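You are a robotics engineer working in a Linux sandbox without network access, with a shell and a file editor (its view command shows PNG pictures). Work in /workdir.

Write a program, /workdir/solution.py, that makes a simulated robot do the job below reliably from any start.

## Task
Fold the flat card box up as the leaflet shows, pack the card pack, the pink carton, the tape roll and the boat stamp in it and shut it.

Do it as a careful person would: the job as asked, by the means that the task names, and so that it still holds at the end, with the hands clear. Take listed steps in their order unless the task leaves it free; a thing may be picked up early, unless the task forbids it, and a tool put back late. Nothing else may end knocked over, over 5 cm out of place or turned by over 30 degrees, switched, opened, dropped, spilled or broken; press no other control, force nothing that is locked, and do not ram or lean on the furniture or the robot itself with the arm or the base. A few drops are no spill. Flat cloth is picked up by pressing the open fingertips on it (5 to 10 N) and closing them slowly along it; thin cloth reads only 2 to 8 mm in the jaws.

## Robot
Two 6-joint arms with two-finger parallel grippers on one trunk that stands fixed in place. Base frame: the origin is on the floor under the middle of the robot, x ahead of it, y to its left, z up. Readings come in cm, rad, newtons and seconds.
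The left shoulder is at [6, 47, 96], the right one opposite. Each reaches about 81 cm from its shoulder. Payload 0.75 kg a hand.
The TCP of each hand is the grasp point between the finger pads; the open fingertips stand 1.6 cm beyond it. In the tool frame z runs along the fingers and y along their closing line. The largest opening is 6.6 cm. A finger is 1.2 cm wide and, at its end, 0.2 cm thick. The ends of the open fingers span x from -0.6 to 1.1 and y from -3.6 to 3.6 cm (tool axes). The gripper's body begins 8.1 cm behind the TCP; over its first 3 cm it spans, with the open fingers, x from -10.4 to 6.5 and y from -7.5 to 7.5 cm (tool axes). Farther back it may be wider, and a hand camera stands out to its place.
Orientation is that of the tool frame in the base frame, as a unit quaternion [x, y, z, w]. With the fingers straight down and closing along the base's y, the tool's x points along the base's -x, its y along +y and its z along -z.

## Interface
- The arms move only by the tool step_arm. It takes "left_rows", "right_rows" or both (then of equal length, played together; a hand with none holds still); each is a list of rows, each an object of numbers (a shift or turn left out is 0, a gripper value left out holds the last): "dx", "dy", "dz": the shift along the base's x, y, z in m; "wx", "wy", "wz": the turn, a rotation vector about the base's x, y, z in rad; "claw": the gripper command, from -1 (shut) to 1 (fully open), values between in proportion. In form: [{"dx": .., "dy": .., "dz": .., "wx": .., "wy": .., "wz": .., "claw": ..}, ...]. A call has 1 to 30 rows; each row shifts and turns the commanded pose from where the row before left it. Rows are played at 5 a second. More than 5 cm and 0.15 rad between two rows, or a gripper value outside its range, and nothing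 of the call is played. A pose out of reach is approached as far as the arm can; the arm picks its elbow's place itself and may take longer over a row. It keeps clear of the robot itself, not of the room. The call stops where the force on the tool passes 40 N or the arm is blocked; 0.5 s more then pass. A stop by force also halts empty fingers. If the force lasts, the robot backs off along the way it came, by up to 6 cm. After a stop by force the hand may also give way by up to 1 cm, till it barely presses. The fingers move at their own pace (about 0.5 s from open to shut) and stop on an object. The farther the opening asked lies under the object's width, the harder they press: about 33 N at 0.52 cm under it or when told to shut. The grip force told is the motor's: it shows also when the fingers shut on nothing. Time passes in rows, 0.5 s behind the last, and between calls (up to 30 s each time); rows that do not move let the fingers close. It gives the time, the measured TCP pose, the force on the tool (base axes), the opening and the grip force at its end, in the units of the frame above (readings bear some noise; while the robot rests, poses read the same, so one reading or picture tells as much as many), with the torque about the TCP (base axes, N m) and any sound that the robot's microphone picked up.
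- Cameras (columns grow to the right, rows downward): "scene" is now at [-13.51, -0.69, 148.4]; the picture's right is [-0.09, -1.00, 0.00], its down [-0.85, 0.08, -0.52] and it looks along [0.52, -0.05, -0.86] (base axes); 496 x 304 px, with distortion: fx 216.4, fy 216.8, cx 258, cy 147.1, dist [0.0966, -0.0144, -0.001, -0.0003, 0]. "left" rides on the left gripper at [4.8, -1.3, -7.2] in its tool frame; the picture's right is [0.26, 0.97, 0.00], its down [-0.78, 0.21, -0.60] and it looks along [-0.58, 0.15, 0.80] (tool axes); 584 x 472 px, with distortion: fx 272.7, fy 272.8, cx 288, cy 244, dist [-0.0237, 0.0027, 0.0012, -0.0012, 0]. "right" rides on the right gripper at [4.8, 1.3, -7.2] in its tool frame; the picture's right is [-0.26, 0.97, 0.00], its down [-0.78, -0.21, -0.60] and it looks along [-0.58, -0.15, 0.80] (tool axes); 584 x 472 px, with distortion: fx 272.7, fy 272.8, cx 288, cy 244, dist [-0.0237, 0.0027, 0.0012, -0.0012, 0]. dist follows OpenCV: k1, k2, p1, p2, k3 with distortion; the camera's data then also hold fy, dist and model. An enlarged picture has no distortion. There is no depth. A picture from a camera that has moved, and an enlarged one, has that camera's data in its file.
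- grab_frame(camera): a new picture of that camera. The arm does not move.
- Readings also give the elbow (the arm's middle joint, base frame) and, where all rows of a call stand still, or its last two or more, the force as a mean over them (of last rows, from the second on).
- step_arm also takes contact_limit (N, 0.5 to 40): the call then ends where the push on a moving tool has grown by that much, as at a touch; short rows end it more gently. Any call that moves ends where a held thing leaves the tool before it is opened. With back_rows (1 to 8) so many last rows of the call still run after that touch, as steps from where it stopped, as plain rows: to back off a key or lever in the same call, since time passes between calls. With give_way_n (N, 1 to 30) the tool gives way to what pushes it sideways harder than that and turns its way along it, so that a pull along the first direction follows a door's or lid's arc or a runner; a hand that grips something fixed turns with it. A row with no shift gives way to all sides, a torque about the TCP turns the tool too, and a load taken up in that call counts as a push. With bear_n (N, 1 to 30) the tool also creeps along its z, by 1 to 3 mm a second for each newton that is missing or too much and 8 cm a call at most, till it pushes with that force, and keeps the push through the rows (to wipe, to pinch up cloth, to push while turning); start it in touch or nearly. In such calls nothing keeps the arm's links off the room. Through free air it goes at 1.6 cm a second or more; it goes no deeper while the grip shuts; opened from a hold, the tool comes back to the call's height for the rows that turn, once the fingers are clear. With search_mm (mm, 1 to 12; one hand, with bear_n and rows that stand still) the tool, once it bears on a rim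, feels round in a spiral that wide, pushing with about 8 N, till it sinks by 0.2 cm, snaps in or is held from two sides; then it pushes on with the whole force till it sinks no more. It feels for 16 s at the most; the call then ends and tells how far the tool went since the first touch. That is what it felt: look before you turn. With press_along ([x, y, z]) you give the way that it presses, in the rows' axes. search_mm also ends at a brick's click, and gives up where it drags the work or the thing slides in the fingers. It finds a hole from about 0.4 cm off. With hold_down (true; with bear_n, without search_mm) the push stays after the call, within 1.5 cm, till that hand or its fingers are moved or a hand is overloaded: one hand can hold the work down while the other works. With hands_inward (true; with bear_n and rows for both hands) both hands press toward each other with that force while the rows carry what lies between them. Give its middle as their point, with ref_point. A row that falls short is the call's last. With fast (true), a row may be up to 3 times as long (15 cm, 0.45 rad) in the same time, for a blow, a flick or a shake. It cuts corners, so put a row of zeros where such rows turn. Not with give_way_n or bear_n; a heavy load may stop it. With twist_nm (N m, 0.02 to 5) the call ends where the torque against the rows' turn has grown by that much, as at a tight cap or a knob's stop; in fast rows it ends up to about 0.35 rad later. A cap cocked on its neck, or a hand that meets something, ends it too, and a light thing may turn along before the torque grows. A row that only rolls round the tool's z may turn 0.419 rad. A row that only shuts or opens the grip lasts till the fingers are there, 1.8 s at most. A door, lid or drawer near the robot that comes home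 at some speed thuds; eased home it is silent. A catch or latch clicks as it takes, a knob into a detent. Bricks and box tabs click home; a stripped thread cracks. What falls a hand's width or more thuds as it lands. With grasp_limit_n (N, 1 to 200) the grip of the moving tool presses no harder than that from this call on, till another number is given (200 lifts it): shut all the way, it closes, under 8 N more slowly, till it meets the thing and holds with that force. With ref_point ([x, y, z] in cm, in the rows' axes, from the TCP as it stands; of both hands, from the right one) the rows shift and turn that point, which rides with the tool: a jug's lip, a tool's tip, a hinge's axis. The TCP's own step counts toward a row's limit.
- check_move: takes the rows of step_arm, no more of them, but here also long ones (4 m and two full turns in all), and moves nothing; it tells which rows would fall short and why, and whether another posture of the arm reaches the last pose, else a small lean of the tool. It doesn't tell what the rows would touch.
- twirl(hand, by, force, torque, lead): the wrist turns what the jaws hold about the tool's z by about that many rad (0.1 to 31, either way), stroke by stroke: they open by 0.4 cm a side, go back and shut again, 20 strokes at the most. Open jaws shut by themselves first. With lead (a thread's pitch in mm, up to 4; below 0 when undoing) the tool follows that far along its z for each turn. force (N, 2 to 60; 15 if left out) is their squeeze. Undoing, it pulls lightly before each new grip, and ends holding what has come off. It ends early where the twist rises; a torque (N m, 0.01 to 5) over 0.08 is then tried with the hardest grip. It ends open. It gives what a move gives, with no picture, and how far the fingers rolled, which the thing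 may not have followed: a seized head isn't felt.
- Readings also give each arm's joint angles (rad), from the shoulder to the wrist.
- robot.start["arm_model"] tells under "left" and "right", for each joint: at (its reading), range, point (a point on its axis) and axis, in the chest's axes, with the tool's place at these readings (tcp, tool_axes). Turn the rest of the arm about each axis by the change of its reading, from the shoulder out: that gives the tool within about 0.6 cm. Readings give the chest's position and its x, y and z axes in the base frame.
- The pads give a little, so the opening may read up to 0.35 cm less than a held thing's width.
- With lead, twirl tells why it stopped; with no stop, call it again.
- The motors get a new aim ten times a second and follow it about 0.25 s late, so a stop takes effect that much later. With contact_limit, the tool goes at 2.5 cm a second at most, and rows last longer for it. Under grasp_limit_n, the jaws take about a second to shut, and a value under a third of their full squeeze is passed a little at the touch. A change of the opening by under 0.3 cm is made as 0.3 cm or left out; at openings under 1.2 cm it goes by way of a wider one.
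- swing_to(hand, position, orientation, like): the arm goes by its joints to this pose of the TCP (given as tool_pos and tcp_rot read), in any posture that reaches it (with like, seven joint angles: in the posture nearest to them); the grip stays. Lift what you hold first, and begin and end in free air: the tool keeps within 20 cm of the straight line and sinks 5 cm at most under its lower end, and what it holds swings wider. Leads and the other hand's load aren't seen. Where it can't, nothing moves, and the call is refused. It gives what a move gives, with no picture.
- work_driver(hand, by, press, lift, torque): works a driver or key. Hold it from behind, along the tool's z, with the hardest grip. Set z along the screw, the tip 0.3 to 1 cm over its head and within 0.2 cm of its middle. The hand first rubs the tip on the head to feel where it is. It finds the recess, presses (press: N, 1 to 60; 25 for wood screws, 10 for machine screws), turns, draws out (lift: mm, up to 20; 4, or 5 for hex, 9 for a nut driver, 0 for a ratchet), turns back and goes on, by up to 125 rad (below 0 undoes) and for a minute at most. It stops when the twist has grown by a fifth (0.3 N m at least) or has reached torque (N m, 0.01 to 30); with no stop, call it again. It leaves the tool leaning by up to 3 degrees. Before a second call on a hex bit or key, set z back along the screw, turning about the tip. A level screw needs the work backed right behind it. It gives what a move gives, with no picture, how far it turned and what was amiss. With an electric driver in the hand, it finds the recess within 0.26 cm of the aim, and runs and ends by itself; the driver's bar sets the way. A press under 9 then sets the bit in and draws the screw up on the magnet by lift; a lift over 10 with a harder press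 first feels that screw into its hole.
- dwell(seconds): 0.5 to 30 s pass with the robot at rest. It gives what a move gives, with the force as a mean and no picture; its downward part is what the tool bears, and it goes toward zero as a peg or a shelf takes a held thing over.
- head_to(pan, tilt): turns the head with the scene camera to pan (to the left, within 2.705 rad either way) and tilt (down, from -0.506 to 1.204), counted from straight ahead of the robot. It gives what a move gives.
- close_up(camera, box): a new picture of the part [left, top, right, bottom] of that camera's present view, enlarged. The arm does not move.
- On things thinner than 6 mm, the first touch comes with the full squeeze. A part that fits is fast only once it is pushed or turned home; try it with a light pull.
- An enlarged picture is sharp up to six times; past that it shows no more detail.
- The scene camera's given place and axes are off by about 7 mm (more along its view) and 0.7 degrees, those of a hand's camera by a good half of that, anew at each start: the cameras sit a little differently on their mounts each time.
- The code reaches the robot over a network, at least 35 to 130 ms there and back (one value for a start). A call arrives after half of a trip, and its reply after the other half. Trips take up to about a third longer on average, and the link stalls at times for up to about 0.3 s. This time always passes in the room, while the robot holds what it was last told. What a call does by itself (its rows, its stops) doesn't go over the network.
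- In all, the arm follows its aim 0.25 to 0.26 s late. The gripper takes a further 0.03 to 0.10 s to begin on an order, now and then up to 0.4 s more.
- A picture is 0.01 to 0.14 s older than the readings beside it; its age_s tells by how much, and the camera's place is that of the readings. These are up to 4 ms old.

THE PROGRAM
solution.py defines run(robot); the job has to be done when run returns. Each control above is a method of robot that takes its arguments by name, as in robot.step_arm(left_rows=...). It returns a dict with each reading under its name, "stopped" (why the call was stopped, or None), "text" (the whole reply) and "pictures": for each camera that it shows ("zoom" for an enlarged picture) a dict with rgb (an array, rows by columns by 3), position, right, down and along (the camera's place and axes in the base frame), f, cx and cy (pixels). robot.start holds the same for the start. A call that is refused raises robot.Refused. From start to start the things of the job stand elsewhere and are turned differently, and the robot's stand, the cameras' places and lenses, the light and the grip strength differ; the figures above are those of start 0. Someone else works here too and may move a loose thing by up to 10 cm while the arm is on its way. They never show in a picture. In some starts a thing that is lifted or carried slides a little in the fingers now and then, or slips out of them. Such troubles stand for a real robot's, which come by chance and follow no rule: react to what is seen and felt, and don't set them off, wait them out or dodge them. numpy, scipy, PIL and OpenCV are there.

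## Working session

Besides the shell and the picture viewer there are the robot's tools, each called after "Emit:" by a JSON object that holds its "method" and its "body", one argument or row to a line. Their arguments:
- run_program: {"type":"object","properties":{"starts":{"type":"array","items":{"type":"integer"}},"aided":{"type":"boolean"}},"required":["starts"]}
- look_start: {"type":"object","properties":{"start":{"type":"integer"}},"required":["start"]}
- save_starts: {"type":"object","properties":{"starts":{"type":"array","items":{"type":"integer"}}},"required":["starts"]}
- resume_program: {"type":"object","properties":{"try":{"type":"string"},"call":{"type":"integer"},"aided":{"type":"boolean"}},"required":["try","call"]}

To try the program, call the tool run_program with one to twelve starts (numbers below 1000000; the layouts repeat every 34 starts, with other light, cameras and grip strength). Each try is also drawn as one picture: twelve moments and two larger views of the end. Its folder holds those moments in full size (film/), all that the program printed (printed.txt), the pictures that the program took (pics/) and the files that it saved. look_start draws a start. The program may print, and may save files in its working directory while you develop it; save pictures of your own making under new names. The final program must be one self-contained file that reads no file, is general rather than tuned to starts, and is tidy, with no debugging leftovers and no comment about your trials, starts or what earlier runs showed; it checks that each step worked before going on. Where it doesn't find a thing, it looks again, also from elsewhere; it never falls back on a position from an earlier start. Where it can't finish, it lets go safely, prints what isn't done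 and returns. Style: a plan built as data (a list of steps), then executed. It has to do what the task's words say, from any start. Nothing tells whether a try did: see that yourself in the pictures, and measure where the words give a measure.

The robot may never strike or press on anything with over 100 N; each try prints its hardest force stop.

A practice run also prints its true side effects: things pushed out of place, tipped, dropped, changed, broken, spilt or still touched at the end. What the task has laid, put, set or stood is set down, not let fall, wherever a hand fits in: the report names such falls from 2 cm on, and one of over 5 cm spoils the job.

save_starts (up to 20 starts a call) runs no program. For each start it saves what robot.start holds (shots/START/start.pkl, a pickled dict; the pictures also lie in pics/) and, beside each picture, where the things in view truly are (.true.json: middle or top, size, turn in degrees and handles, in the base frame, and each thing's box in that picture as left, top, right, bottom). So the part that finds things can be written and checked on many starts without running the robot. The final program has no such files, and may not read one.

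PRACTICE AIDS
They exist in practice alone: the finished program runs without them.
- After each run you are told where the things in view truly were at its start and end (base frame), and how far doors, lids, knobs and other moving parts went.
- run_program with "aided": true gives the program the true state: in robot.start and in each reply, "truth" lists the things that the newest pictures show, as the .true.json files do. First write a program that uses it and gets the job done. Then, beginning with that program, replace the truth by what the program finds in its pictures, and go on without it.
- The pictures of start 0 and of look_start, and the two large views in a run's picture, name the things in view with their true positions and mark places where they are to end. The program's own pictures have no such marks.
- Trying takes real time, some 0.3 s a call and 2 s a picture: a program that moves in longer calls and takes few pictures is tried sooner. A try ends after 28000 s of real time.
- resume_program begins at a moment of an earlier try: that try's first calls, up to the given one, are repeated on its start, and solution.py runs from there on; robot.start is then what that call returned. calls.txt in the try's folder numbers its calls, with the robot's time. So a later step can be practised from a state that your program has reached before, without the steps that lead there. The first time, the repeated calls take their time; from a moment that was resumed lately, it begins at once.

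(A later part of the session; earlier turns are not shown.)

```bash
cd /workdir; cat dev/steps.py
```

```text
# ---------------------------------------------------------------- the steps

def slide(bot, goal):
    """Both hands bear on the flat blank and draw it over the table."""
    box, ways = bot.box, {}
    states = [box.moved(box.middle + (goal.middle - box.middle) * t, box.yaw + wrapped(goal.yaw - box.yaw) * t) for t in np.linspace(0, 1, 15)]
    for hand, spot, spin in ((bot.left, (-2, 16), 0), (bot.right, (4, 0), 120)):
        ways[hand] = [at(point, natural(hand, point, spin)) for state in states for point in [state.point("floor", *spot, CARD / 2)]]
        hover(hand, ways[hand][0], box)
    confirm(bot)
    draw(bot, ways, 6)


def carry(bot, goal):
    """One hand takes a raised wall and leads the box by it, all the way or as far as it easily can."""
    box, options = bot.box, []
    states, keep = passage(bot, box, goal.middle, goal.yaw), Keep([box], PANELS)
    for count in range(len(states), 1, -1):
        undone = 0.7 * (len(states) - count) / (len(states) - 1)
        if any(option[0] < undone + 0.1 for option in options):
            break
        options += [(cost + crowding(swept, bot.other(hand).balls) + undone, hand, make(*setting))
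                    for hand in bot.hands for name in SIDES if box.angles[name] > 35 for make in [wall_stroke(name, -1, states[:count])]
                    for cost, setting, swept in rate(hand, make, skews(40), keep)[:1]]
    if not options:
        raise Trouble("there is no room to move the box")
    cost, hand, way = min(options, key=lambda option: option[0])
    log('   carry', hand.side, '%.2f' % cost, len(way) - 4, len(states))  # dbg
    hover(hand, way[0], box)
    confirm(bot)
    alight(hand, way[0])
    seize(hand, way[1:3])
    lead(hand, way[3:])
    rise(hand)


def pinned(hand, make, settings, keep, box, panel, spots, pin_keep=None):
    """Choose a stroke and a hold for the other hand, set the hold, and bring the hand to the stroke's start."""
    holder, hold = hand.bot.other(hand), pin_stroke(box, panel)
    cost, setting, spot = best_pair(rate(hand, make, settings, keep), rate(holder, hold, pin_settings(spots), pin_keep or Keep([box])))
    yield cost
    way, (spot,) = make(*setting), hold(*spot)
    hover(hand, way[0], box)
    hover(holder, spot, box)
    confirm(hand.bot)
    pin(holder, spot)
    alight(hand, way[0])
    return way


def start_side(bot, box):
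    way = yield from pinned(bot.right, start_stroke(box), skews(30), Keep([box], PANELS), box, "floor", [(0, -2, 4), (0, 2, 5), (0.02, -6, 4)])
    lead(bot.right, way[1:])
    rise(bot.right)
    rise(bot.left)


def start_left_side(bot, box):
    """The left side stays pinned to the table while the rest is turned up by the right side."""
    angle = box.angles["right side"]
    up = [hinged(box, "left side", a).folded({"right side": angle - a * 0.1}) for a in (0, 10, 20, 30, 40, 48, 55, 61, 52, 43, 34)]
    down = [hinged(box, "left side", a) for a in (24, 12, 0)]
    way = yield from pinned(bot.right, wall_stroke("right side", -1.5, up + down), skews(40), Keep([box], PANELS), box, "left side",
                 [(0, -10.4, v) for v in (0, 4, -4)], Keep(up[:9:2], ("floor",)))
    seize(bot.right, way[1:3])
    lead(bot.right, way[3:2 + len(up)], 1.5)
    shot(bot)  # dbg
    rise(bot.left)
    lead(bot.right, way[2 + len(up):], 1.5)
    rise(bot.right)


def press_side(bot, box, side, name):
    hand = getattr(bot, side)
    sign = 1 if "left" in name else -1
    settings = [(abs(skew) / 100 + abs(last - 20) / 200 + abs(first - 25) / 200 + abs(along) / 100, (along, first, last, skew, flip))
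                for along in (-3, 0, 3) for first in (15, 30) for last in (10, 25) for skew in range(-30, 31, 15) for flip in (1, -1)]
    way = yield from pinned(hand, press_stroke(box, name, 4.33), settings, Keep([box], PANELS), box, "floor",
                    [(0, sign * 3, v) for v in (-4, 0, 4)])
    out = box.hinge(name)[1]
    urge(hand, way[1:])
    for newtons in (22, 26, 26):
        bear(hand, newtons, unit(-UP - 0.4 * out))
    shot(bot)  # dbg
    p, R = hand.pose
    lead(hand, [(p + UP * z + out * x, R, 4.0) for x, z in ((1, 3), (3, 5), (3, 9))], 2.0, True)
    rise(bot.other(hand))


def ear_spots(name):
    u, v = (-1 if "right" in name else 1), (1 if "front" in name else -1)
    return [(0, u * a, v * b) for a, b in ((4, 3), (0, 3), (4, -2))] + [(0.05, u * a, v * b) for a, b in ((5, 10), (0, 10), (5, 14))]


EAR_SETTINGS = [(abs(skew) / 100 + abs(last) / 100, (skew, last, flip))
                for skew in range(-10, 41, 10) for last in (-10, 0, 10) for flip in (1, -1)]


def fold_ear(bot, box, side, name):
    hand = getattr(bot, side)
    way = yield from pinned(hand, ear_stroke(box, name), EAR_SETTINGS, Keep([box], (name, PANELS[name][0])), box, "floor", ear_spots(name))
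    urge(hand, way[1:-4], 0.03)
    ease(hand)
    lead(hand, way[-4:-2])
    lead(hand, way[-2:], 1.5)
    rise(hand, 3)
    rise(bot.other(hand))


HEM_SETTINGS = [(abs(skew - 20) / 100 + abs(first - 40) / 100, (4, first, skew, flip)) for first in (30, 40) for skew in (10, 20, 30) for flip in (1, -1)]
HOIST_SETTINGS = [(abs(skew - 30) / 200, (along, skew, flip)) for along in (0, -2) for skew in (25, 35, 45) for flip in (1, -1)]
ROLL_SETTINGS = [(abs(skew - 20) / 100 + last / 150, (4, last, skew, flip)) for last in (0, 15) for skew in (10, 20, 30) for flip in (1, -1)]
ROLL_SPOTS = [(abs(v) / 30 + abs(u) / 40, u, v) for u in (-3, 0) for v in (0, 2)]
CLICK_SETTINGS = [(abs(u + 4) / 30 + tilt / 200 + abs(np.sin(np.radians(spin))) / 5, (u, tilt, toward, spin))
                  for u in (-6, -5, -4, -3) for tilt in (10, 18, 26, 35) for toward in (150, 180, 210) for spin in range(0, 360, 30)]


def at_front(bot, box, make, settings):
    """The left hand pins the floor for a stroke of the right one at the front wall."""
    return pinned(bot.right, make, settings, Keep([front_at(box, (0, 0, 0))], ("right front ear",)), box, "floor", ROLL_SPOTS)


def hem_front(bot, box):
    way = yield from at_front(bot, box, hem_stroke(box), HEM_SETTINGS)
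    urge(bot.right, way[1:-3], 0.04)
    ease(bot.right)
    lead(bot.right, way[-3:])
    rise(bot.right, 8, UP)
    rise(bot.left)


def hoist_front(bot, box):
    way = yield from at_front(bot, box, hoist_stroke(box), HOIST_SETTINGS)
    seize(bot.right, way[1:3])
    urge(bot.right, way[3:-4], 0.03)
    ease(bot.right)
    lead(bot.right, way[-4:])
    rise(bot.right, 3)
    rise(bot.left)


def pinch_wall(hand, way):
    """With the inner finger low down, shut the jaws on both plies of the front wall; tells whether they have them."""
    for _ in range(2):
        ease(hand)
        urge(hand, way[:1], 0.02)
        ease(hand)
        knead(hand, way[1:])
        if 0.55 < hand.opening < 1.15:
            return True
    return False


def lock_tabs(bot, box):
    """The left hand bears on the wall's top while the right one's jaws work the tabs to and fro over their slots."""
    left, right = bot.hands
    V = box.axes[:, 1]
    bear(right, 4, hold_down=True)
    for _ in range(2):
        rise(left, 6, UP)
        rolled = Box(box.middle + V * ((right.pose[0] - box.middle) @ V + 6.38), box.axes, dict(box.angles, **dict.fromkeys(FRONT, 90)))
        press = click_stroke(rolled)
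        spot, _ = press(*choose(left, press, CLICK_SETTINGS, Keep([rolled], PANELS)))
        log('   press', *CHOSE)  # dbg
        hover(left, spot, rolled, 3)
        pin(left, spot, 13)
        ease(right)
        p, R = right.pose
        for width in (1.25, 0, 2.2, 0, 1.6, 0):
            knead(right, [(p, R, width)], 3)
            if bot.clicks >= 2:
                return


def roll_front(bot, box):
    """The right hand rolls the wall and pinches its tabs over their slots; the left one presses them home."""
    left, right = bot.hands
    way = yield from at_front(bot, box, roll_stroke(box), ROLL_SETTINGS)
    urge(right, way[1:-3], 0.04)
    if pinch_wall(right, way[-3:]):
        lock_tabs(bot, box)
    rise(left, 6, UP)
    p, R = right.pose
    knead(right, [(p + UP * z, R, 2.5 if bot.clicks >= 2 else OPEN) for z in (0.3, 5)])
    rise(right, 3)


FLOOR_SPOTS = [(abs(v - 2) / 40, u, v) for u in (-3, 0, 3) for v in (-2, 0, 2, 4)]
LIFT_SETTINGS = [(abs(skew) / 100 + abs(along) / 50, (along, skew, flip)) for along in (-3, 0, 3) for skew in range(-45, 46, 15) for flip in (1, -1)]


def bend_settings(name):
    if "wing" in name:
        sign = 1 if "right" in name else -1
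        return [(abs(skew - 65) / 100 + abs(lid) / 100, (-1.7 * sign, skew * sign, flip, lid))
                for skew in (45, 55, 65, 75) for flip in (1, -1) for lid in (0, 20)]
    return [(abs(skew) / 200 + abs(lid) / 100, (along, skew, flip, lid))
            for along in (-3, 0, 3) for skew in range(-60, 61, 15) for flip in (1, -1) for lid in (0, -20)]


def in_air(bot, hand, box, make, settings):
    holder, hold = bot.other(hand), pin_stroke(box, "floor")
    cost, setting, spot = best_pair(rate(hand, make, settings, Keep([box], PANELS)), rate(holder, hold, pin_settings(FLOOR_SPOTS), Keep([box])))
    yield cost
    way = make(*setting)
    travel(hand, backed(way[0], 2), box)
    hover(holder, hold(*spot)[0], box)
    confirm(bot)
    pin(holder, hold(*spot)[0])
    settle(hand, way[0])
    knead(hand, way[1:-2])
    shot(bot)  # dbg
    lead(hand, way[-2:], 1.2)
    rise(hand, 3)
    rise(holder)


def raise_back(bot, box):
    """One hand tips the tray so that the other can take the lid's end."""
    slope = box.angles["back wall"] + 0.72 * box.angles["lid"]
    tilt = max(0, 38 - slope) * 0.55
    tip = wall_stroke("front wall", 0, [tipped(box, tilt * share) for share in (0, 0.5, 1, 0.5, 0)])
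    lift, keep = lift_stroke(box, np.clip(slope, 38, 60)), Keep([box], PANELS)
    cost, held, lifted = best_pair(rate(bot.right, tip, skews(40), keep), rate(bot.left, lift, LIFT_SETTINGS, keep))
    yield cost
    hold, way = tip(*held), lift(*lifted)
    travel(bot.left, backed(way[0], 2), box)
    hover(bot.right, hold[0], box)
    confirm(bot)
    settle(bot.left, way[0])
    alight(bot.right, hold[0])
    seize(bot.right, hold[1:3])
    urge(bot.right, hold[3:5], 0.04)
    shot(bot)  # dbg
    lead(bot.left, way[:2], 1.5)
    ease(bot.right)
    lead(bot.right, hold[5:7])
    seize(bot.left, way[2:3])
    knead(bot.left, way[3:-2], 1)
    lead(bot.left, way[-2:], 1.5)
    lead(bot.right, hold[7:])
    rise(bot.right)


def bend(bot, box, side, name, last):
    return in_air(bot, getattr(bot, side), box, bend_stroke(box, name, last), bend_settings(name))


def pinch_settings(name):
    if "wing" in name:
        sign = 1 if "right" in name else -1
        return [(abs(skew - 80) / 100, (-1.7 * sign, skew * sign, flip, 3.2, 0)) for skew in (60, 70, 80, 90) for flip in (1, -1)]
    return [(abs(skew) / 200 + (upright - 70) / 100, (along, skew, flip, 3.6, upright))
            for along in (-3, 0, 3) for skew in range(-45, 46, 15) for flip in (1, -1) for upright in (70, 80, 90)]


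def crease(bot, box, side, name):
    return in_air(bot, getattr(bot, side), box, pinch_stroke(box, name), pinch_settings(name))


SHUT_SETTINGS = [(abs(skew) / 100 + abs(u) / 50, (u, skew, flip)) for u in (-2, 0) for skew in range(-30, 31, 15) for flip in (1, -1)]
TUCK_SETTINGS = [(abs(skew) / 100 + abs(lean - 45) / 100 + abs(u) / 50, (u, lean, skew, flip))
                 for u in (0, 2) for lean in (35, 45) for skew in range(-30, 31, 15) for flip in (1, -1)]


def shut(bot, box):
    left, right = bot.hands
    push, tuck = shut_stroke(box), tuck_stroke(box)
    cost, pushed, tucked = best_pair(rate(left, push, SHUT_SETTINGS, Keep([box.folded({"back wall": 0, "lid": 0})], PANELS)),
                                     rate(right, tuck, TUCK_SETTINGS, Keep([box, box.folded({"back wall": 90, "lid": 50})], PANELS)))
    yield cost
    way, front = push(*pushed), tuck(*tucked)
    travel(left, way[0], box)
    hover(right, front[0], box)
    confirm(bot)
    pin(right, front[0], 12)
    settle(left, way[0])
    first = -len(TUCK) - 2
    knead(left, way[1:first + 1], 1)
    shot(bot)  # dbg
    rise(right, 5, -right.pose[1][:, 2])
    settle(right, front[2])
    urge_both(bot, way[first:-2], front[3:])
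    shot(bot)  # dbg
    urge(left, way[-2:-1])
    ease(right)
    rise(right, 6, -right.pose[1][:, 2])
    urge(left, way[-1:])
    shot(bot)  # dbg
    ease(left)
    rise(left)


LID_SPOTS = [(abs(u) / 30, u, 21.3) for u in (0, 3)]


def press_lid(bot, box):
    """The fingertips push the lid's front home."""
    box = box.folded({"back wall": 90, "lid": 90})
    press = pin_stroke(box, "lid")
    spot, = press(*choose(bot.right, press, pin_settings(LID_SPOTS), Keep([box], PANELS)))
    yield 0
    spot = shifted((*spot[:2], 2.0), UP * CARD)
    hover(bot.right, spot, bot.box)
    confirm(bot)
    alight(bot.right, shifted(spot, UP * 2))
    bear(bot.right, 10)
    shot(bot)  # dbg
    bot.done.add("lid")
    rise(bot.right)


def drag(bot, hand, good, shift, others=()):
    make = drag_stroke(hand, good, shift)
    way = make(*choose(hand, make, drag_settings(good), Keep([bot.box], goods=others)))
    log('   drag', shift, *CHOSE)  # dbg
    hover(hand, way[0], bot.box, 4)
    draw(bot, {hand: way}, 4)


def set_down(hand, pose):
    """Lower a held thing till it is at the pose or rests on something, and open the jaws."""
    held = (*pose[:2], 0.0)
    lead(hand, [shifted(held, UP * 2.4)], 2.0, True)
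    settle(hand, shifted(held, UP * 2.2))
    for height in (1.5, 0.8, 0.3, -0.1):
        lead(hand, [shifted(held, UP * height)])
        if hand.pose[0][2] - hand.aim[0][2] > 0.5:
            break
    ease(hand)
    knead(hand, [(*hand.pose, pose[2])], 3)


def pack(bot, box, name):
    """Put a thing at its place in the box; one that is out of easy reach is first drawn nearer."""
    yield 0
    keep = Keep([box], PANELS)
    for _ in range(3):
        good = find_good(bot, name)
        options = [(cost, hand, setting) for hand in bot.hands
                   for cost, setting, _ in rate(hand, take_stroke(good, box), take_settings(name), keep)[:1]]
        hand = min(bot.hands, key=lambda hand: np.linalg.norm(hand.arm.shoulder - good.foot))
        toward = (hand.arm.shoulder - good.foot) * (1, 1, 0)
        far = np.linalg.norm(toward) - 57.5
        log('   options', [(round(c, 2), h.side, s) for c, h, s in options], far)  # dbg
        if far < 2 or any(cost < 0.7 for cost, _, _ in options):
            break
        drag(bot, hand, good, unit(toward) * far)
    if not options:
        raise Trouble(f"there is no room to take the {name}")
    _, hand, setting = min(options, key=lambda option: option[0])
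    travel(hand, take_stroke(good, box)(*setting)[0], box)
    good = seen_again(hand, good)
    way = take_stroke(good, box)(*setting)
    alight(hand, way[1])
    knead(hand, [(*way[1][:2], 0.0)], 3)
    if abs(hand.opening - good.width(setting[0])) > 0.5:
        raise Trouble(f"the {name} isn't in the jaws")
    over = [(*pose[:2], 0.0) for pose in way[2:-2]]
    lead(hand, over, 2.0, True)
    try:
        confirm(bot)
    except Trouble:
        lead(hand, over[::-1], 2.0, True)
        set_down(hand, way[1])
        raise
    set_down(hand, way[-2])
    lead(hand, way[-1:], 1.5, True)
    seen_again(hand, Good(name, box.point("floor", *GOODS[name][1], CARD / 2), good.yaw + spin_to_place(good, box, *setting)))
    bot.done.add(name)


def move_board(bot, place):
    """The right hand draws the board to a place, with its fingertips between the goods."""
    park(bot)
    find_board(bot)
    others = [find_good(bot, name) for name in GOODS if name not in bot.done]
    drag(bot, bot.right, bot.board, place - bot.board.foot, others)
    park(bot)
    note_room(bot)
    find_board(bot)


def board_place(bot, boxes, cost):
    """Of the places on the table to which the board has a way clear of these boxes, the one with the least cost."""
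    board, taken = bot.board, np.vstack([box.dots() for box in boxes])[:, :2]
    dots, there = board.dots(), cdist(bot.board.dots()[:, :2], bot.box.dots()[:, :2]).min()
    places = sorted(grid(board.foot, 20, 1.0, TABLE).reshape(-1, 3), key=cost)
    for place in places:
        if place @ bot.inward - bot.edge > 6 and cdist((dots + place - board.foot)[:, :2], taken).min() > 1.5 and all(
                cdist((dots + (place - board.foot) * t)[:, :2], bot.box.dots()[:, :2]).min() > min(1, there - 0.1) for t in (0.25, 0.5, 0.75)):
            return place
    raise Trouble("there is no room for the board")


def board_reach(bot, place):
    return np.linalg.norm((place - bot.right.arm.shoulder)[:2])


def fetch_board(bot, box):
    yield 0
    find_board(bot)
    move_board(bot, board_place(bot, [box], lambda place: max(52, board_reach(bot, place)) + 0.2 * np.linalg.norm(place - bot.board.foot)))


def return_board(bot, _):
    yield 0
    move_board(bot, bot.board_home.foot)


def board_is_home(bot):
    return np.linalg.norm(bot.board.foot - bot.board_home.foot) < 2
```

```bash
cd /workdir; cat dev/core.py dev/box.py dev/plan.py
```

```text
from collections import namedtuple
from contextlib import suppress

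import cv2
import numpy as np
from scipy.spatial.distance import cdist
from scipy.spatial.transform import Rotation

UP = np.array([0.0, 0.0, 1.0])
TABLE = 74.0                # height of the table top
DECK_X, DECK_Z = 17.5, 82.5  # front edge and top of the robot's own deck
TIP = 1.6                   # the fingertips stand this far beyond the TCP
OPEN = 6.6
STILL = [{"dx": 0.0}]
NOWHERE = np.array([[0.0, 0.0, 500.0]])


class Trouble(Exception):
    """A step could not be done as planned."""


def unit(v):
    v = np.asarray(v, float)
    return v / np.linalg.norm(v)


def turn(vector):
    return cv2.Rodrigues(np.asarray(vector, float))[0]


def rotvec(R):
    return Rotation.from_matrix(R).as_rotvec()


def about(axis, degrees):
    return turn(unit(axis) * np.radians(degrees))


def heading(degrees):
    return np.array([np.cos(np.radians(degrees)), np.sin(np.radians(degrees)), 0])


def wrapped(degrees, period=360):
    return (degrees + period / 2) % period - period / 2


def cross(a, b):
    return np.array([a[1] * b[2] - a[2] * b[1], a[2] * b[0] - a[0] * b[2], a[0] * b[1] - a[1] * b[0]])


def frame(z, y):
    """Tool axes with the fingers along z and the closing line as near to y as may be."""
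    z = unit(z)
    y = unit(np.asarray(y, float) - z * np.dot(y, z))
    return np.stack([cross(y, z), y, z], 1)


class Arm:
    """Closed-form kinematics, elbow up and wrist bent one way only.

    Joints: heading, upper arm's elevation, elbow bend, forearm roll, wrist bend, tool roll.
    `errors` holds the joints' offsets, then the shift and the tilt of the arm's foot.
    """
    LOW = np.array([-3.0, 0.165, 0.12, -3.0, 0.2, -3.0])
    HIGH = np.array([3.0, 2.9, 2.85, 3.0, 2.15, 3.0])
    STIFFNESS = np.array([250, 250, 280, 150, 200, 150])    # N m per rad

    def __init__(self, shoulder, lengths, errors=np.zeros(11)):
        self.upper, self.fore, self.hand = lengths
        self.offsets, self.shoulder, self.foot = errors[:6], shoulder + errors[6:9], turn(np.r_[errors[9:11], 0])

    @staticmethod
    def axes(heading, elevation):
        c, s, ce, se = np.cos(heading), np.sin(heading), np.cos(elevation), np.sin(elevation)
        return np.array([[ce * c, ce * s, se], [-s, c, 0], [-se * c, -se * s, ce]])

    def joints(self, p, R):
        _, y, z = R.T @ self.foot
        a, b, w = self.upper, self.fore, (p - self.shoulder) @ self.foot - z * self.hand
        d, heading, slope = np.linalg.norm(w), np.arctan2(w[1], w[0]), np.arctan2(w[2], np.hypot(w[0], w[1]))
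        up, down = np.arccos(np.clip([(a * a + d * d - b * b) / (2 * a * d), (b * b + d * d - a * a) / (2 * b * d)], -1, 1))
        f, s, n = self.axes(heading, slope - down)
        roll, bend = np.arctan2(z @ s, -z @ n), np.arccos(min(1.0, z @ f))
        pin = s * np.cos(roll) + n * np.sin(roll)
        return np.array([heading, slope + up, up + down, roll, bend, np.arctan2(cross(pin, y) @ z, pin @ y)]) - self.offsets

    def links(self, q):
        """Elbow, wrist, TCP and tool axes."""
        q = q + self.offsets
        elbow = self.shoulder + self.upper * self.foot @ self.axes(q[0], q[1])[0]
        f, s, n = self.axes(q[0], q[1] - q[2]) @ self.foot.T
        z = np.cos(q[4]) * f + np.sin(q[4]) * (s * np.sin(q[3]) - n * np.cos(q[3]))
        pin = s * np.cos(q[3]) + n * np.sin(q[3])
        y = pin * np.cos(q[5]) + cross(z, pin) * np.sin(q[5])
        wrist = elbow + self.fore * f
        return elbow, wrist, wrist + self.hand * z, np.array([cross(y, z), y, z]).T

    def pose(self, q):
        return self.links(q)[2:]

    def give(self, q, force):
        """How far (cm) the command has to lie beyond the fingertips for them to push with this force (N)."""
        def tips(q):
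            p, R = self.pose(q)
            return p + TIP * R[:, 2]
        J = np.array([(tips(q + d) - tips(q)) / 0.1 for d in np.eye(6) * 1e-3]).T
        return 100 * J @ (J.T @ force / self.STIFFNESS)

    def reined(self, pose):
        """The pose, drawn level toward the shoulder if it would stretch the arm too far."""
        p, R, width = pose
        w = p - R[:, 2] * self.hand - self.shoulder
        beyond = np.hypot(*w[:2]) - np.sqrt(max(0, (self.upper + self.fore - 1.0) ** 2 - w[2] ** 2))
        return p - max(0, beyond) * unit(w * (1, 1, 0)), R, width

    def slack(self, q):
        return min((q - self.LOW).min(), (self.HIGH - q).min())

    def balls(self, q, width):
        """Spheres (x, y, z, radius) round the gripper and forearm; the first two are the fingertips."""
        elbow, wrist, p, R = self.links(q)
        half = width / 2
        tool = np.array([(0, s * (half + y), z, r) for y, z, r in
                         ((0.3, 0.8, 0.6), (0.7, -1.2, 1.0), (1.2, -3.6, 1.6), (1.1, -6.3, 1.8)) for s in (-1, 1)]
                        + [(-0.3, y, -9.4, 2.3) for y in (-5.6, -2.8, 0, 2.8, 5.6)]
                        + [(-5, 0, -11, 2.2), (-8.3, 0, -10.6, 2.9), (5, 0, -8.3, 1.9), (6, 0, -11, 2.3),
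                           (0, 0, -13, 3), (0, 0, -17, 3)])
        tool[:, :3] = p + tool[:, :3] @ R.T
        return np.vstack([tool] + [np.r_[wrist + (elbow - wrist) * t, 3.5] for t in np.linspace(0, 1, 6)])


def between(way, step, swing):
    """Poses along straight legs through the waypoints (position, axes, opening)."""
    for (p, R, w), (goal, G, w1) in zip(way, way[1:]):
        shift, spin = goal - p, rotvec(G @ R.T)
        n = int(max(1, np.ceil(np.linalg.norm(shift) / step), np.ceil(np.linalg.norm(spin) / swing)))
        for t in np.arange(1, n + 1) / n:
            yield p + shift * t, turn(spin * t) @ R, w + (w1 - w) * t


class Hand:
    """One arm with its gripper.

    `motors` is the arm as it is read and commanded, `arm` as it truly stands.
    Commands lead the wanted pose by the joints' friction and sag, and by `push` against a resistance.
    """

    def __init__(self, bot, side, model):
        self.bot, self.side = bot, side
        points = np.vstack([model["point"][1::2], model["tcp"]]) + bot.last["chest position"]
        self.build = points[0], np.linalg.norm(np.diff(points, axis=0), axis=1)
        self.motors = self.arm = Arm(*self.build)
        self.errors = np.zeros(17)
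        self.sag = np.radians([0, 0.9, -0.5, 0, 0, 0])
        self.band = np.radians([0.15, 0.7, 0.35, 0.2, 0.25, 0.2])
        self.doubt = np.array([np.diag(np.radians([0.3, band]) ** 2) for band in (0.1, 0.25, 0.15, 0.1, 0.1, 0.1)])
        self.restart()
        self.learnt_at = self.q

    def correct(self, errors):
        """Take these errors of the arm (11) and of its camera's mount (6) into account from now on."""
        self.errors, self.arm = errors, Arm(*self.build, errors)
        self.aim = (*self.pose, self.aim[2])

    def restart(self):
        """Go on from the measured pose after a call that has moved the command by itself."""
        self.aim, self.play, self.push, self.lost = (*self.pose, self.opening), np.zeros(6), np.zeros(6), True
        self.command = self.motors.pose(self.q + self.sag)

    def resume(self):
        """Take the measured pose for the commanded one, so that the next move makes up for what is missing."""
        self.aim, self.lost = (*self.pose, self.aim[2]), True
        self.command = self.motors.pose(self.q + self.sag + self.band * self.play + self.push)

    @property
    def reading(self):
        last = self.bot.last
        return np.array(last[self.side + "_tool_pos"], float), Rotation.from_quat(last[self.side + "_tcp_rot"]).as_matrix()

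    @property
    def q(self):
        return self.motors.joints(*self.reading)

    @property
    def pose(self):
        return self.arm.pose(self.q)

    @property
    def balls(self):
        return self.arm.balls(self.q, self.opening)

    @property
    def opening(self):
        return self.bot.last[self.side + "_gripper_width"]

    @property
    def grip(self):
        return self.bot.last[self.side + "_finger_force"]

    @property
    def force(self):
        return np.array(self.bot.last[self.side + "_force"], float)

    def rows(self, poses):
        """The rows that lead through these poses; the hand takes it that they will be played."""
        q, (c, C), play, rows = self.arm.joints(*self.aim[:2]), self.command, self.play, []
        for p, R, width in poses:
            goal = self.arm.joints(p, R)
            if self.arm.slack(goal) < min(0, self.arm.slack(q)) - 0.05 or np.abs(goal - q).max() > 1.0:
                raise Trouble(f"the {self.side} arm can't get to {np.round(p)}")
            play, q = np.clip(play + (goal - q) / 0.002, -1, 1), goal
            a, A = self.motors.pose(q + self.band * play + self.sag + self.push)
            d = np.r_[(a - c) / 100, rotvec(A @ C.T)]
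            n = int(np.ceil(max(np.linalg.norm(d[:3]) / 0.049, np.linalg.norm(d[3:]) / 0.147, 1e-6)))
            row = dict(zip(("dx", "dy", "dz", "wx", "wy", "wz"), map(float, d / n)))
            rows += [dict(row, claw=float(np.clip(2 * width / OPEN - 1, -1, 1)))] * n
            c, C = a, A
        self.command, self.aim, self.play = (c, C), (p, R, width), play
        return rows

    def play_rows(self, poses, free):
        if free:
            self.push = np.zeros(6)
        rows = self.rows(poses)
        for i in range(0, len(rows), 30):
            stopped = self.bot.step({self: rows[i:i + 30]})
            if stopped:
                return stopped
        if free:
            self.learn()
        return None

    def learn(self):
        """Update sag and friction band of each joint from where a move through free air has ended."""
        q = self.q
        if self.lost or np.abs(self.motors.joints(*self.command) - q).max() > 0.1:
            self.command, self.lost = self.motors.pose(q + self.sag + self.band * self.play), False
        self.doubt[:, 0, 0] += np.radians(0.05 + 1.0 * np.abs(q - self.learnt_at).max()) ** 2
        h = np.c_[np.ones(6), self.play]
        gain = np.einsum("jab,jb->ja", self.doubt, h)
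        gain /= (gain * h).sum(1, keepdims=True) + np.radians(0.12) ** 2
        lead = self.motors.joints(*self.command) - q
        self.band = np.clip(self.band + gain[:, 1] * (lead - self.sag - self.band * self.play), 0, np.radians(1.3))
        self.sag = lead - self.band * self.play
        self.doubt -= np.einsum("ja,jb,jbc->jac", gain, h, self.doubt)
        self.aim, self.learnt_at = (*self.pose, self.aim[2]), q

    def move(self, way, step=3.0, swing=0.11, free=False):
        """Straight legs through the waypoints; returns why it was stopped, if it was."""
        return self.play_rows(between([self.aim] + list(way), step, swing), free)


class Bot:
    """The robot, and what it has found out about the room."""

    def __init__(self, robot, models):
        self.robot, self.last, self.clicks = robot, robot.start, 0
        self.hands = self.left, self.right = [Hand(self, side, models[side]) for side in ("left", "right")]
        self.wide, self.scene_shift, self.scene_turn = None, np.zeros(3), np.eye(3)
        self.inward, self.edge, self.things = UP, 0.0, NOWHERE
        self.box = self.board = self.board_home = None
        self.done = set()

    def other(self, hand):
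        return self.left if hand is self.right else self.right

    def call(self, name, **arguments):
        reply = getattr(self.robot, name)(**arguments)
        if "left_tool_pos" in reply:
            self.last = reply
        self.clicks += reply.get("text", "").count("click")
        return reply

    def step(self, rows, **options):
        """Play each hand's rows together; returns why they were cut short, if they were."""
        count = max(map(len, rows.values()))
        reply = self.call("step_arm", **{hand.side + "_rows": part + STILL * (count - len(part)) for hand, part in rows.items()}, **options)
        stopped = reply["stopped"] or next((key for key in reply if "out of reach" in key), None)
        if stopped or options:
            for hand in rows:
                hand.restart()
        return stopped


# ---------------------------------------------------------------- the card box

CARD = 0.28                 # thickness of the card
HALF_U, HALF_V, WALL = 8.65, 6.66, 4.32


def oblong(u0, u1, v0, v1):
    return [(u0, v0), (u1, v0), (u1, v1), (u0, v1)]


def blank():
    """Panels of the flat blank: parent, a point of the crease, outward direction and outline.

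    u runs along the front wall to the right, v from the front wall to the lid.
    """
    tab = [(-8.0, -15.85), (-6.35, -15.85), (-6.35, -16.15), (-2.9, -16.15), (-2.9, -15.85)]
    panels = {
        "floor": (None, (0, 0), (0, 0), oblong(-HALF_U, HALF_U, -HALF_V, HALF_V)),
        "front wall": ("floor", (0, -HALF_V), (0, -1), oblong(-8.75, 8.75, -10.96, -HALF_V)),
        "wall top": ("front wall", (0, -10.96), (0, -1), oblong(-8.3, 8.3, -11.64, -10.96)),
        "inner wall": ("wall top", (0, -11.64), (0, -1),
                       [(-8.3, -11.64)] + tab + [(-u, v) for u, v in tab[::-1]] + [(8.3, -11.64)]),
        "back wall": ("floor", (0, HALF_V), (0, 1), oblong(-HALF_U, HALF_U, HALF_V, 10.98)),
        "lid": ("back wall", (0, 10.98), (0, 1), oblong(-8.21, 8.21, 10.98, 23.25)),
        "lid flap": ("lid", (0, 23.25), (0, 1), [(-7.75, 23.25), (7.75, 23.25), (6.55, 26.7), (-6.55, 26.7)]),
    }
    right = {
        "side": ("floor", (HALF_U, 0), (1, 0), oblong(HALF_U, 12.98, -6.31, 6.31)),
        "front ear": ("side", (10.85, -6.31), (0, -1),
                      [(8.93, -6.31), (8.93, -12), (11.8, -12), (12.78, -10), (12.78, -6.31)]),
        "back ear": ("side", (10.85, 6.31), (0, 1),
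                     [(8.93, 6.31), (12.78, 6.31), (12.78, 9.4), (11.8, 11.35), (8.93, 11.35)]),
        "lid wing": ("lid", (8.21, 17.1), (1, 0), [(8.21, 11.6), (8.9, 11.8), (9.6, 12.3), (10.3, 13.05), (11.0, 14.2),
                                                   (11.7, 15.5), (11.7, 21.3), (8.21, 22.6)]),
    }
    for hand, sign in (("right", 1), ("left", -1)):
        for name, (parent, crease, out, outline) in right.items():
            panels[f"{hand} {name}"] = (f"{hand} side" if parent == "side" else parent, (sign * crease[0], crease[1]),
                                        (sign * out[0], out[1]), [(sign * u, v) for u, v in outline][::sign])
    return {name: (parent, np.r_[crease, 0.0], np.r_[out, 0.0], np.c_[outline, np.zeros(len(outline))])
            for name, (parent, crease, out, outline) in panels.items()}


PANELS = blank()
CREASES = [name for name in PANELS if name != "floor"]
# the angles that the locked front wall keeps
ROLLED = {"front wall": 89, "wall top": 86, "inner wall": 94, "right side": 89, "left side": 89, "right front ear": 89.5, "left front ear": 89.5}


def spread(outline, step):
    """Points over a panel and along its rim."""
    low, high = outline.min(0), outline.max(0)
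    grid = [(u, v) for u in np.arange(low[0] + step / 2, high[0], step) for v in np.arange(low[1] + step / 2, high[1], step)]
    inner = [(u, v, 0) for u, v in grid if cv2.pointPolygonTest(outline[:, :2].astype(np.float32), (u, v), False) > 0]
    rim = [a + (b - a) * t for a, b in zip(outline, np.roll(outline, -1, 0))
           for t in np.arange(0, 1, step / max(step, np.linalg.norm(b - a)))]
    return np.array(inner + rim)


DOTS = {name: spread(panel[3], 1.5) for name, panel in PANELS.items()}


class Box:
    """Where the floor's middle is, how its axes lie, and the angle of each crease in degrees."""

    def __init__(self, middle, axes, angles=None):
        self.middle, self.axes = np.array(middle, float), np.array(axes, float)
        self.angles = dict(dict.fromkeys(CREASES, 0.0), **(angles or {}))

    @property
    def yaw(self):
        return np.degrees(np.arctan2(self.axes[1, 0], self.axes[0, 0]))

    def folded(self, angles):
        return Box(self.middle, self.axes, dict(self.angles, **angles))

    def moved(self, middle, yaw):
        return Box(middle, about(UP, yaw), self.angles)

    def place(self, name):
        """Rotation and shift that take a panel's points from the flat blank to the room."""
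        parent, crease, out, _ = PANELS[name]
        if parent is None:
            return self.axes, self.middle
        R, t = self.place(parent)
        F = about(cross(out, UP), self.angles[name])
        return R @ F, t + R @ (crease - F @ crease)

    def point(self, name, u, v, w=0.0):
        R, t = self.place(name)
        return R @ (u, v, w) + t

    def hinge(self, name):
        """The crease's middle, the way the panel would point unfolded, and the way it folds to."""
        parent, crease, out, _ = PANELS[name]
        R, t = self.place(parent)
        return R @ crease + t, R @ out, R[:, 2]

    def dots(self, names=PANELS):
        return np.vstack([DOTS[name] @ R.T + t for name in names for R, t in [self.place(name)]])


# ---------------------------------------------------------------- choosing and reaching poses

CHOSE = []  # dbg
FINGERS = 8                 # the first spheres of an arm are those of its fingers


def leaning(closing, lean=(0, 0, 0)):
    """Tool axes: fingers down, then the wrist leant along `lean`, whose length is in degrees."""
    R, degrees = frame(-UP, closing), np.linalg.norm(lean)
    return about(cross(UP, lean), degrees) @ R if degrees > 1e-6 else R


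def at(point, R, width=0.0, finger=0):
    """The pose that has the fingertips' middle, or with finger = 1 or -1 that fingertip, at the point."""
    return point - R @ (0, finger * width / 2, TIP), R, width


def shifted(pose, shift):
    return pose[0] + shift, pose[1], pose[2]


def gap_to_dots(balls, dots):
    return cdist(balls[:, :3], dots).min(1) - balls[:, 3]


def crowding(balls, others):
    gaps = cdist(balls[:, :3], others[:, :3]) - balls[:, 3:] - others[:, 3]
    return max(0.0, 1 - (gaps.min() - 1.0) / 3.0)


class Keep:
    """Points of the box to keep off: all of them with the gripper's body, those that stand up with the fingers too.

    The fingers may touch the panels named in `worked`.
    """

    def __init__(self, boxes, worked=(), goods=()):
        self.body = np.vstack([box.dots() for box in boxes if box] + [NOWHERE])
        rest = np.vstack([box.dots([name]) for box in boxes if box for name in PANELS if name not in worked] + [NOWHERE])
        self.fingers = np.vstack([rest[rest[:, 2] > TABLE + 2.2]] + [good.dots() for good in goods])


def off_deck(balls):
    return (np.hypot(np.maximum(0, balls[:, 0] - DECK_X), np.maximum(0, balls[:, 2] - DECK_Z)) - balls[:, 3]).min()


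def strain(hand, pose, keep, aloft=False):
    """How cramped a pose is (0 is free, 1 touches the room, the box or a joint's end), and the arm's spheres."""
    bot = hand.bot
    q = hand.arm.joints(*pose[:2])
    balls = hand.arm.balls(q, pose[2])
    z, r, deck = balls[:, 2], balls[:, 3], off_deck(balls) - 1.0
    if deck < 5:
        deck = min(deck, off_deck(hand.motors.balls(q, pose[2])) - 1.9)   # the robot's own guard goes by the motors
    body = slice(0 if aloft else FINGERS, None)
    beside = np.maximum(0, bot.edge - balls[:, :3] @ bot.inward)
    gaps = [(hand.arm.slack(q), 0.3),
            (deck, 1.6),
            ((np.hypot(beside, np.maximum(0, z - TABLE)) - r)[body].min() - 0.3, 1.5),
            ((beside - r)[z < TABLE - 0.2].min(initial=9), 1.2),
            (gap_to_dots(balls[body], bot.things).min() - 0.5, 2.0),
            (gap_to_dots(balls[body], keep.body).min(), 1.5),
            (gap_to_dots(balls[:FINGERS], keep.fingers).min(), 1.2)]
    hand.why = int(np.argmax([1 - gap / wanted for gap, wanted in gaps]))  # dbg
    return max(max(0.0, 1 - gap / wanted) for gap, wanted in gaps), balls


def rate(hand, make, settings, keep):
    """The workable settings of a stroke, best first: (cost, setting, spheres swept).

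    `settings` holds pairs of an extra cost and the arguments with which `make` gives the stroke's poses.
    """
    rated = []
    why = [0] * 8  # dbg
    for extra, setting in settings:
        worst, swept, q0 = 0.0, [], None
        for pose in make(*setting):
            q = hand.arm.joints(*pose[:2])
            cramped, balls = strain(hand, pose, keep)
            worst, q0 = max(worst, cramped, 0 if q0 is None else np.abs(q - q0).max() - 1.2), q
            swept.append(balls)
            if worst >= 1:
                why[hand.why if cramped >= 1 else 7] += 1  # dbg
                break
        else:
            rated.append((extra + worst ** 2, setting, np.vstack(swept)))
    if not rated: CHOSE[:] = 'none fits', hand.side, why  # dbg
    return sorted(rated, key=lambda r: r[0])


def best_pair(firsts, seconds):
    """The least cost, and the settings for it, at which two hands can work and keep apart."""
    best, least = None, np.inf
    for a in firsts:
        for b in seconds:
            if a[0] + b[0] >= least:
                break
            crowded = crowding(a[2], b[2])
            if crowded < 1 and a[0] + b[0] + crowded ** 2 < least:
                best, least = (a[1], b[1]), a[0] + b[0] + crowded ** 2
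                parts = (a[0], b[0], crowded)  # dbg
    if best is None:
        raise Trouble("there is no room for the hands")
    CHOSE[:] = np.array(parts), best  # dbg
    return least, *best


def choose(hand, make, settings, keep):
    """The best setting of a stroke while the other hand stays where it is."""
    return best_pair(rate(hand, make, settings, keep), [(0, None, hand.bot.other(hand).balls)])[1]


def travel(hand, goal, box):
    """Through free air to the goal, by the shortest of a few routes that keeps clear."""
    arm, width = hand.arm, goal[2]
    q0, q1 = arm.joints(*hand.aim[:2]), arm.joints(*goal[:2])

    def raised(q, by):
        return q + by * np.array([0, 1, -0.3 * (q[2] > 0.6), 0, 0, 0])

    def drawn_in(q):
        return np.r_[q[0], 1.7, 2.0, 0, 1.25, (q0[5] + q1[5]) / 2]

    routes = [[]] + [[raised(q0, by), raised(q1, by)] for by in (0.1, 0.2, 0.35)]
    routes += [[raised(q0, by), drawn_in(q0), drawn_in(q1), raised(q1, by)] for by in (0.1, 0.3)]
    if abs(q1[0] - q0[0]) > 0.9:
        routes = routes[-2:]
    best, least = None, np.inf
    others, keep = hand.bot.other(hand).balls, Keep([box])

    def cramped(pose):
        own, balls = strain(hand, pose, keep, aloft=True)
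        return max(own, crowding(balls, others))

    floor = max(0.3, *(cramped((*arm.pose(q), width)) for q in (q0, q1)))
    for route in routes:
        stops, poses = [q0] + route + [q1], []
        for a, b in zip(stops, stops[1:]):
            n = int(max(1, np.abs(b - a) @ [1, 0.7, 0.7, 0.7, 0.7, 0.7] / 0.13, abs(b[0] - a[0]) / 0.07))
            poses += [(*arm.pose(a + (b - a) * t), width) for t in np.arange(1, n + 1) / n]
        worst = max(map(cramped, poses))
        if worst < least:
            best, least = poses, worst
        if worst <= floor + 0.1:
            break
    if least > max(1.0, floor + 0.1):
        raise Trouble(f"the {hand.side} hand finds no free way")
    if hand.play_rows(best, True):
        raise Trouble(f"the {hand.side} hand met something on its way")


def leeway(bot, box):
    """How far (cm) the box is from the deck, from the other things, and from tipping off the table."""
    dots = box.dots()
    raised = dots[dots[:, 2] > TABLE + 2.6]
    return min(raised[:, 0].min(initial=99) - DECK_X - 0.3, cdist(dots[:, :2], bot.things[:, :2]).min() - 0.8,
               box.middle @ bot.inward - bot.edge - 4)


def fitted_in(bot, box):
    """The box shifted as little as will give it room."""
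    shifts = sorted((np.array([x, y, 0.0]) for x in range(-5, 6) for y in range(-5, 8)), key=np.linalg.norm)
    best, least = None, np.inf
    for shift in shifts:
        if np.linalg.norm(shift) >= least:
            break
        moved = Box(box.middle + shift, box.axes, box.angles)
        cost = np.linalg.norm(shift) + 8 * max(0, 1.0 - leeway(bot, moved))
        if cost < least:
            best, least = moved, cost
    return best


def passage(bot, box, middle, yaw):
    """States of the box on a clear way over the table to that place."""
    spin = wrapped(yaw - box.yaw)
    count = int(max(abs(spin) / 12, np.linalg.norm(middle - box.middle) / 4)) + 1
    return [box] + [fitted_in(bot, box.moved(box.middle + (middle - box.middle) * t, box.yaw + spin * t))
                    for t in np.arange(1, count + 1) / count]
```

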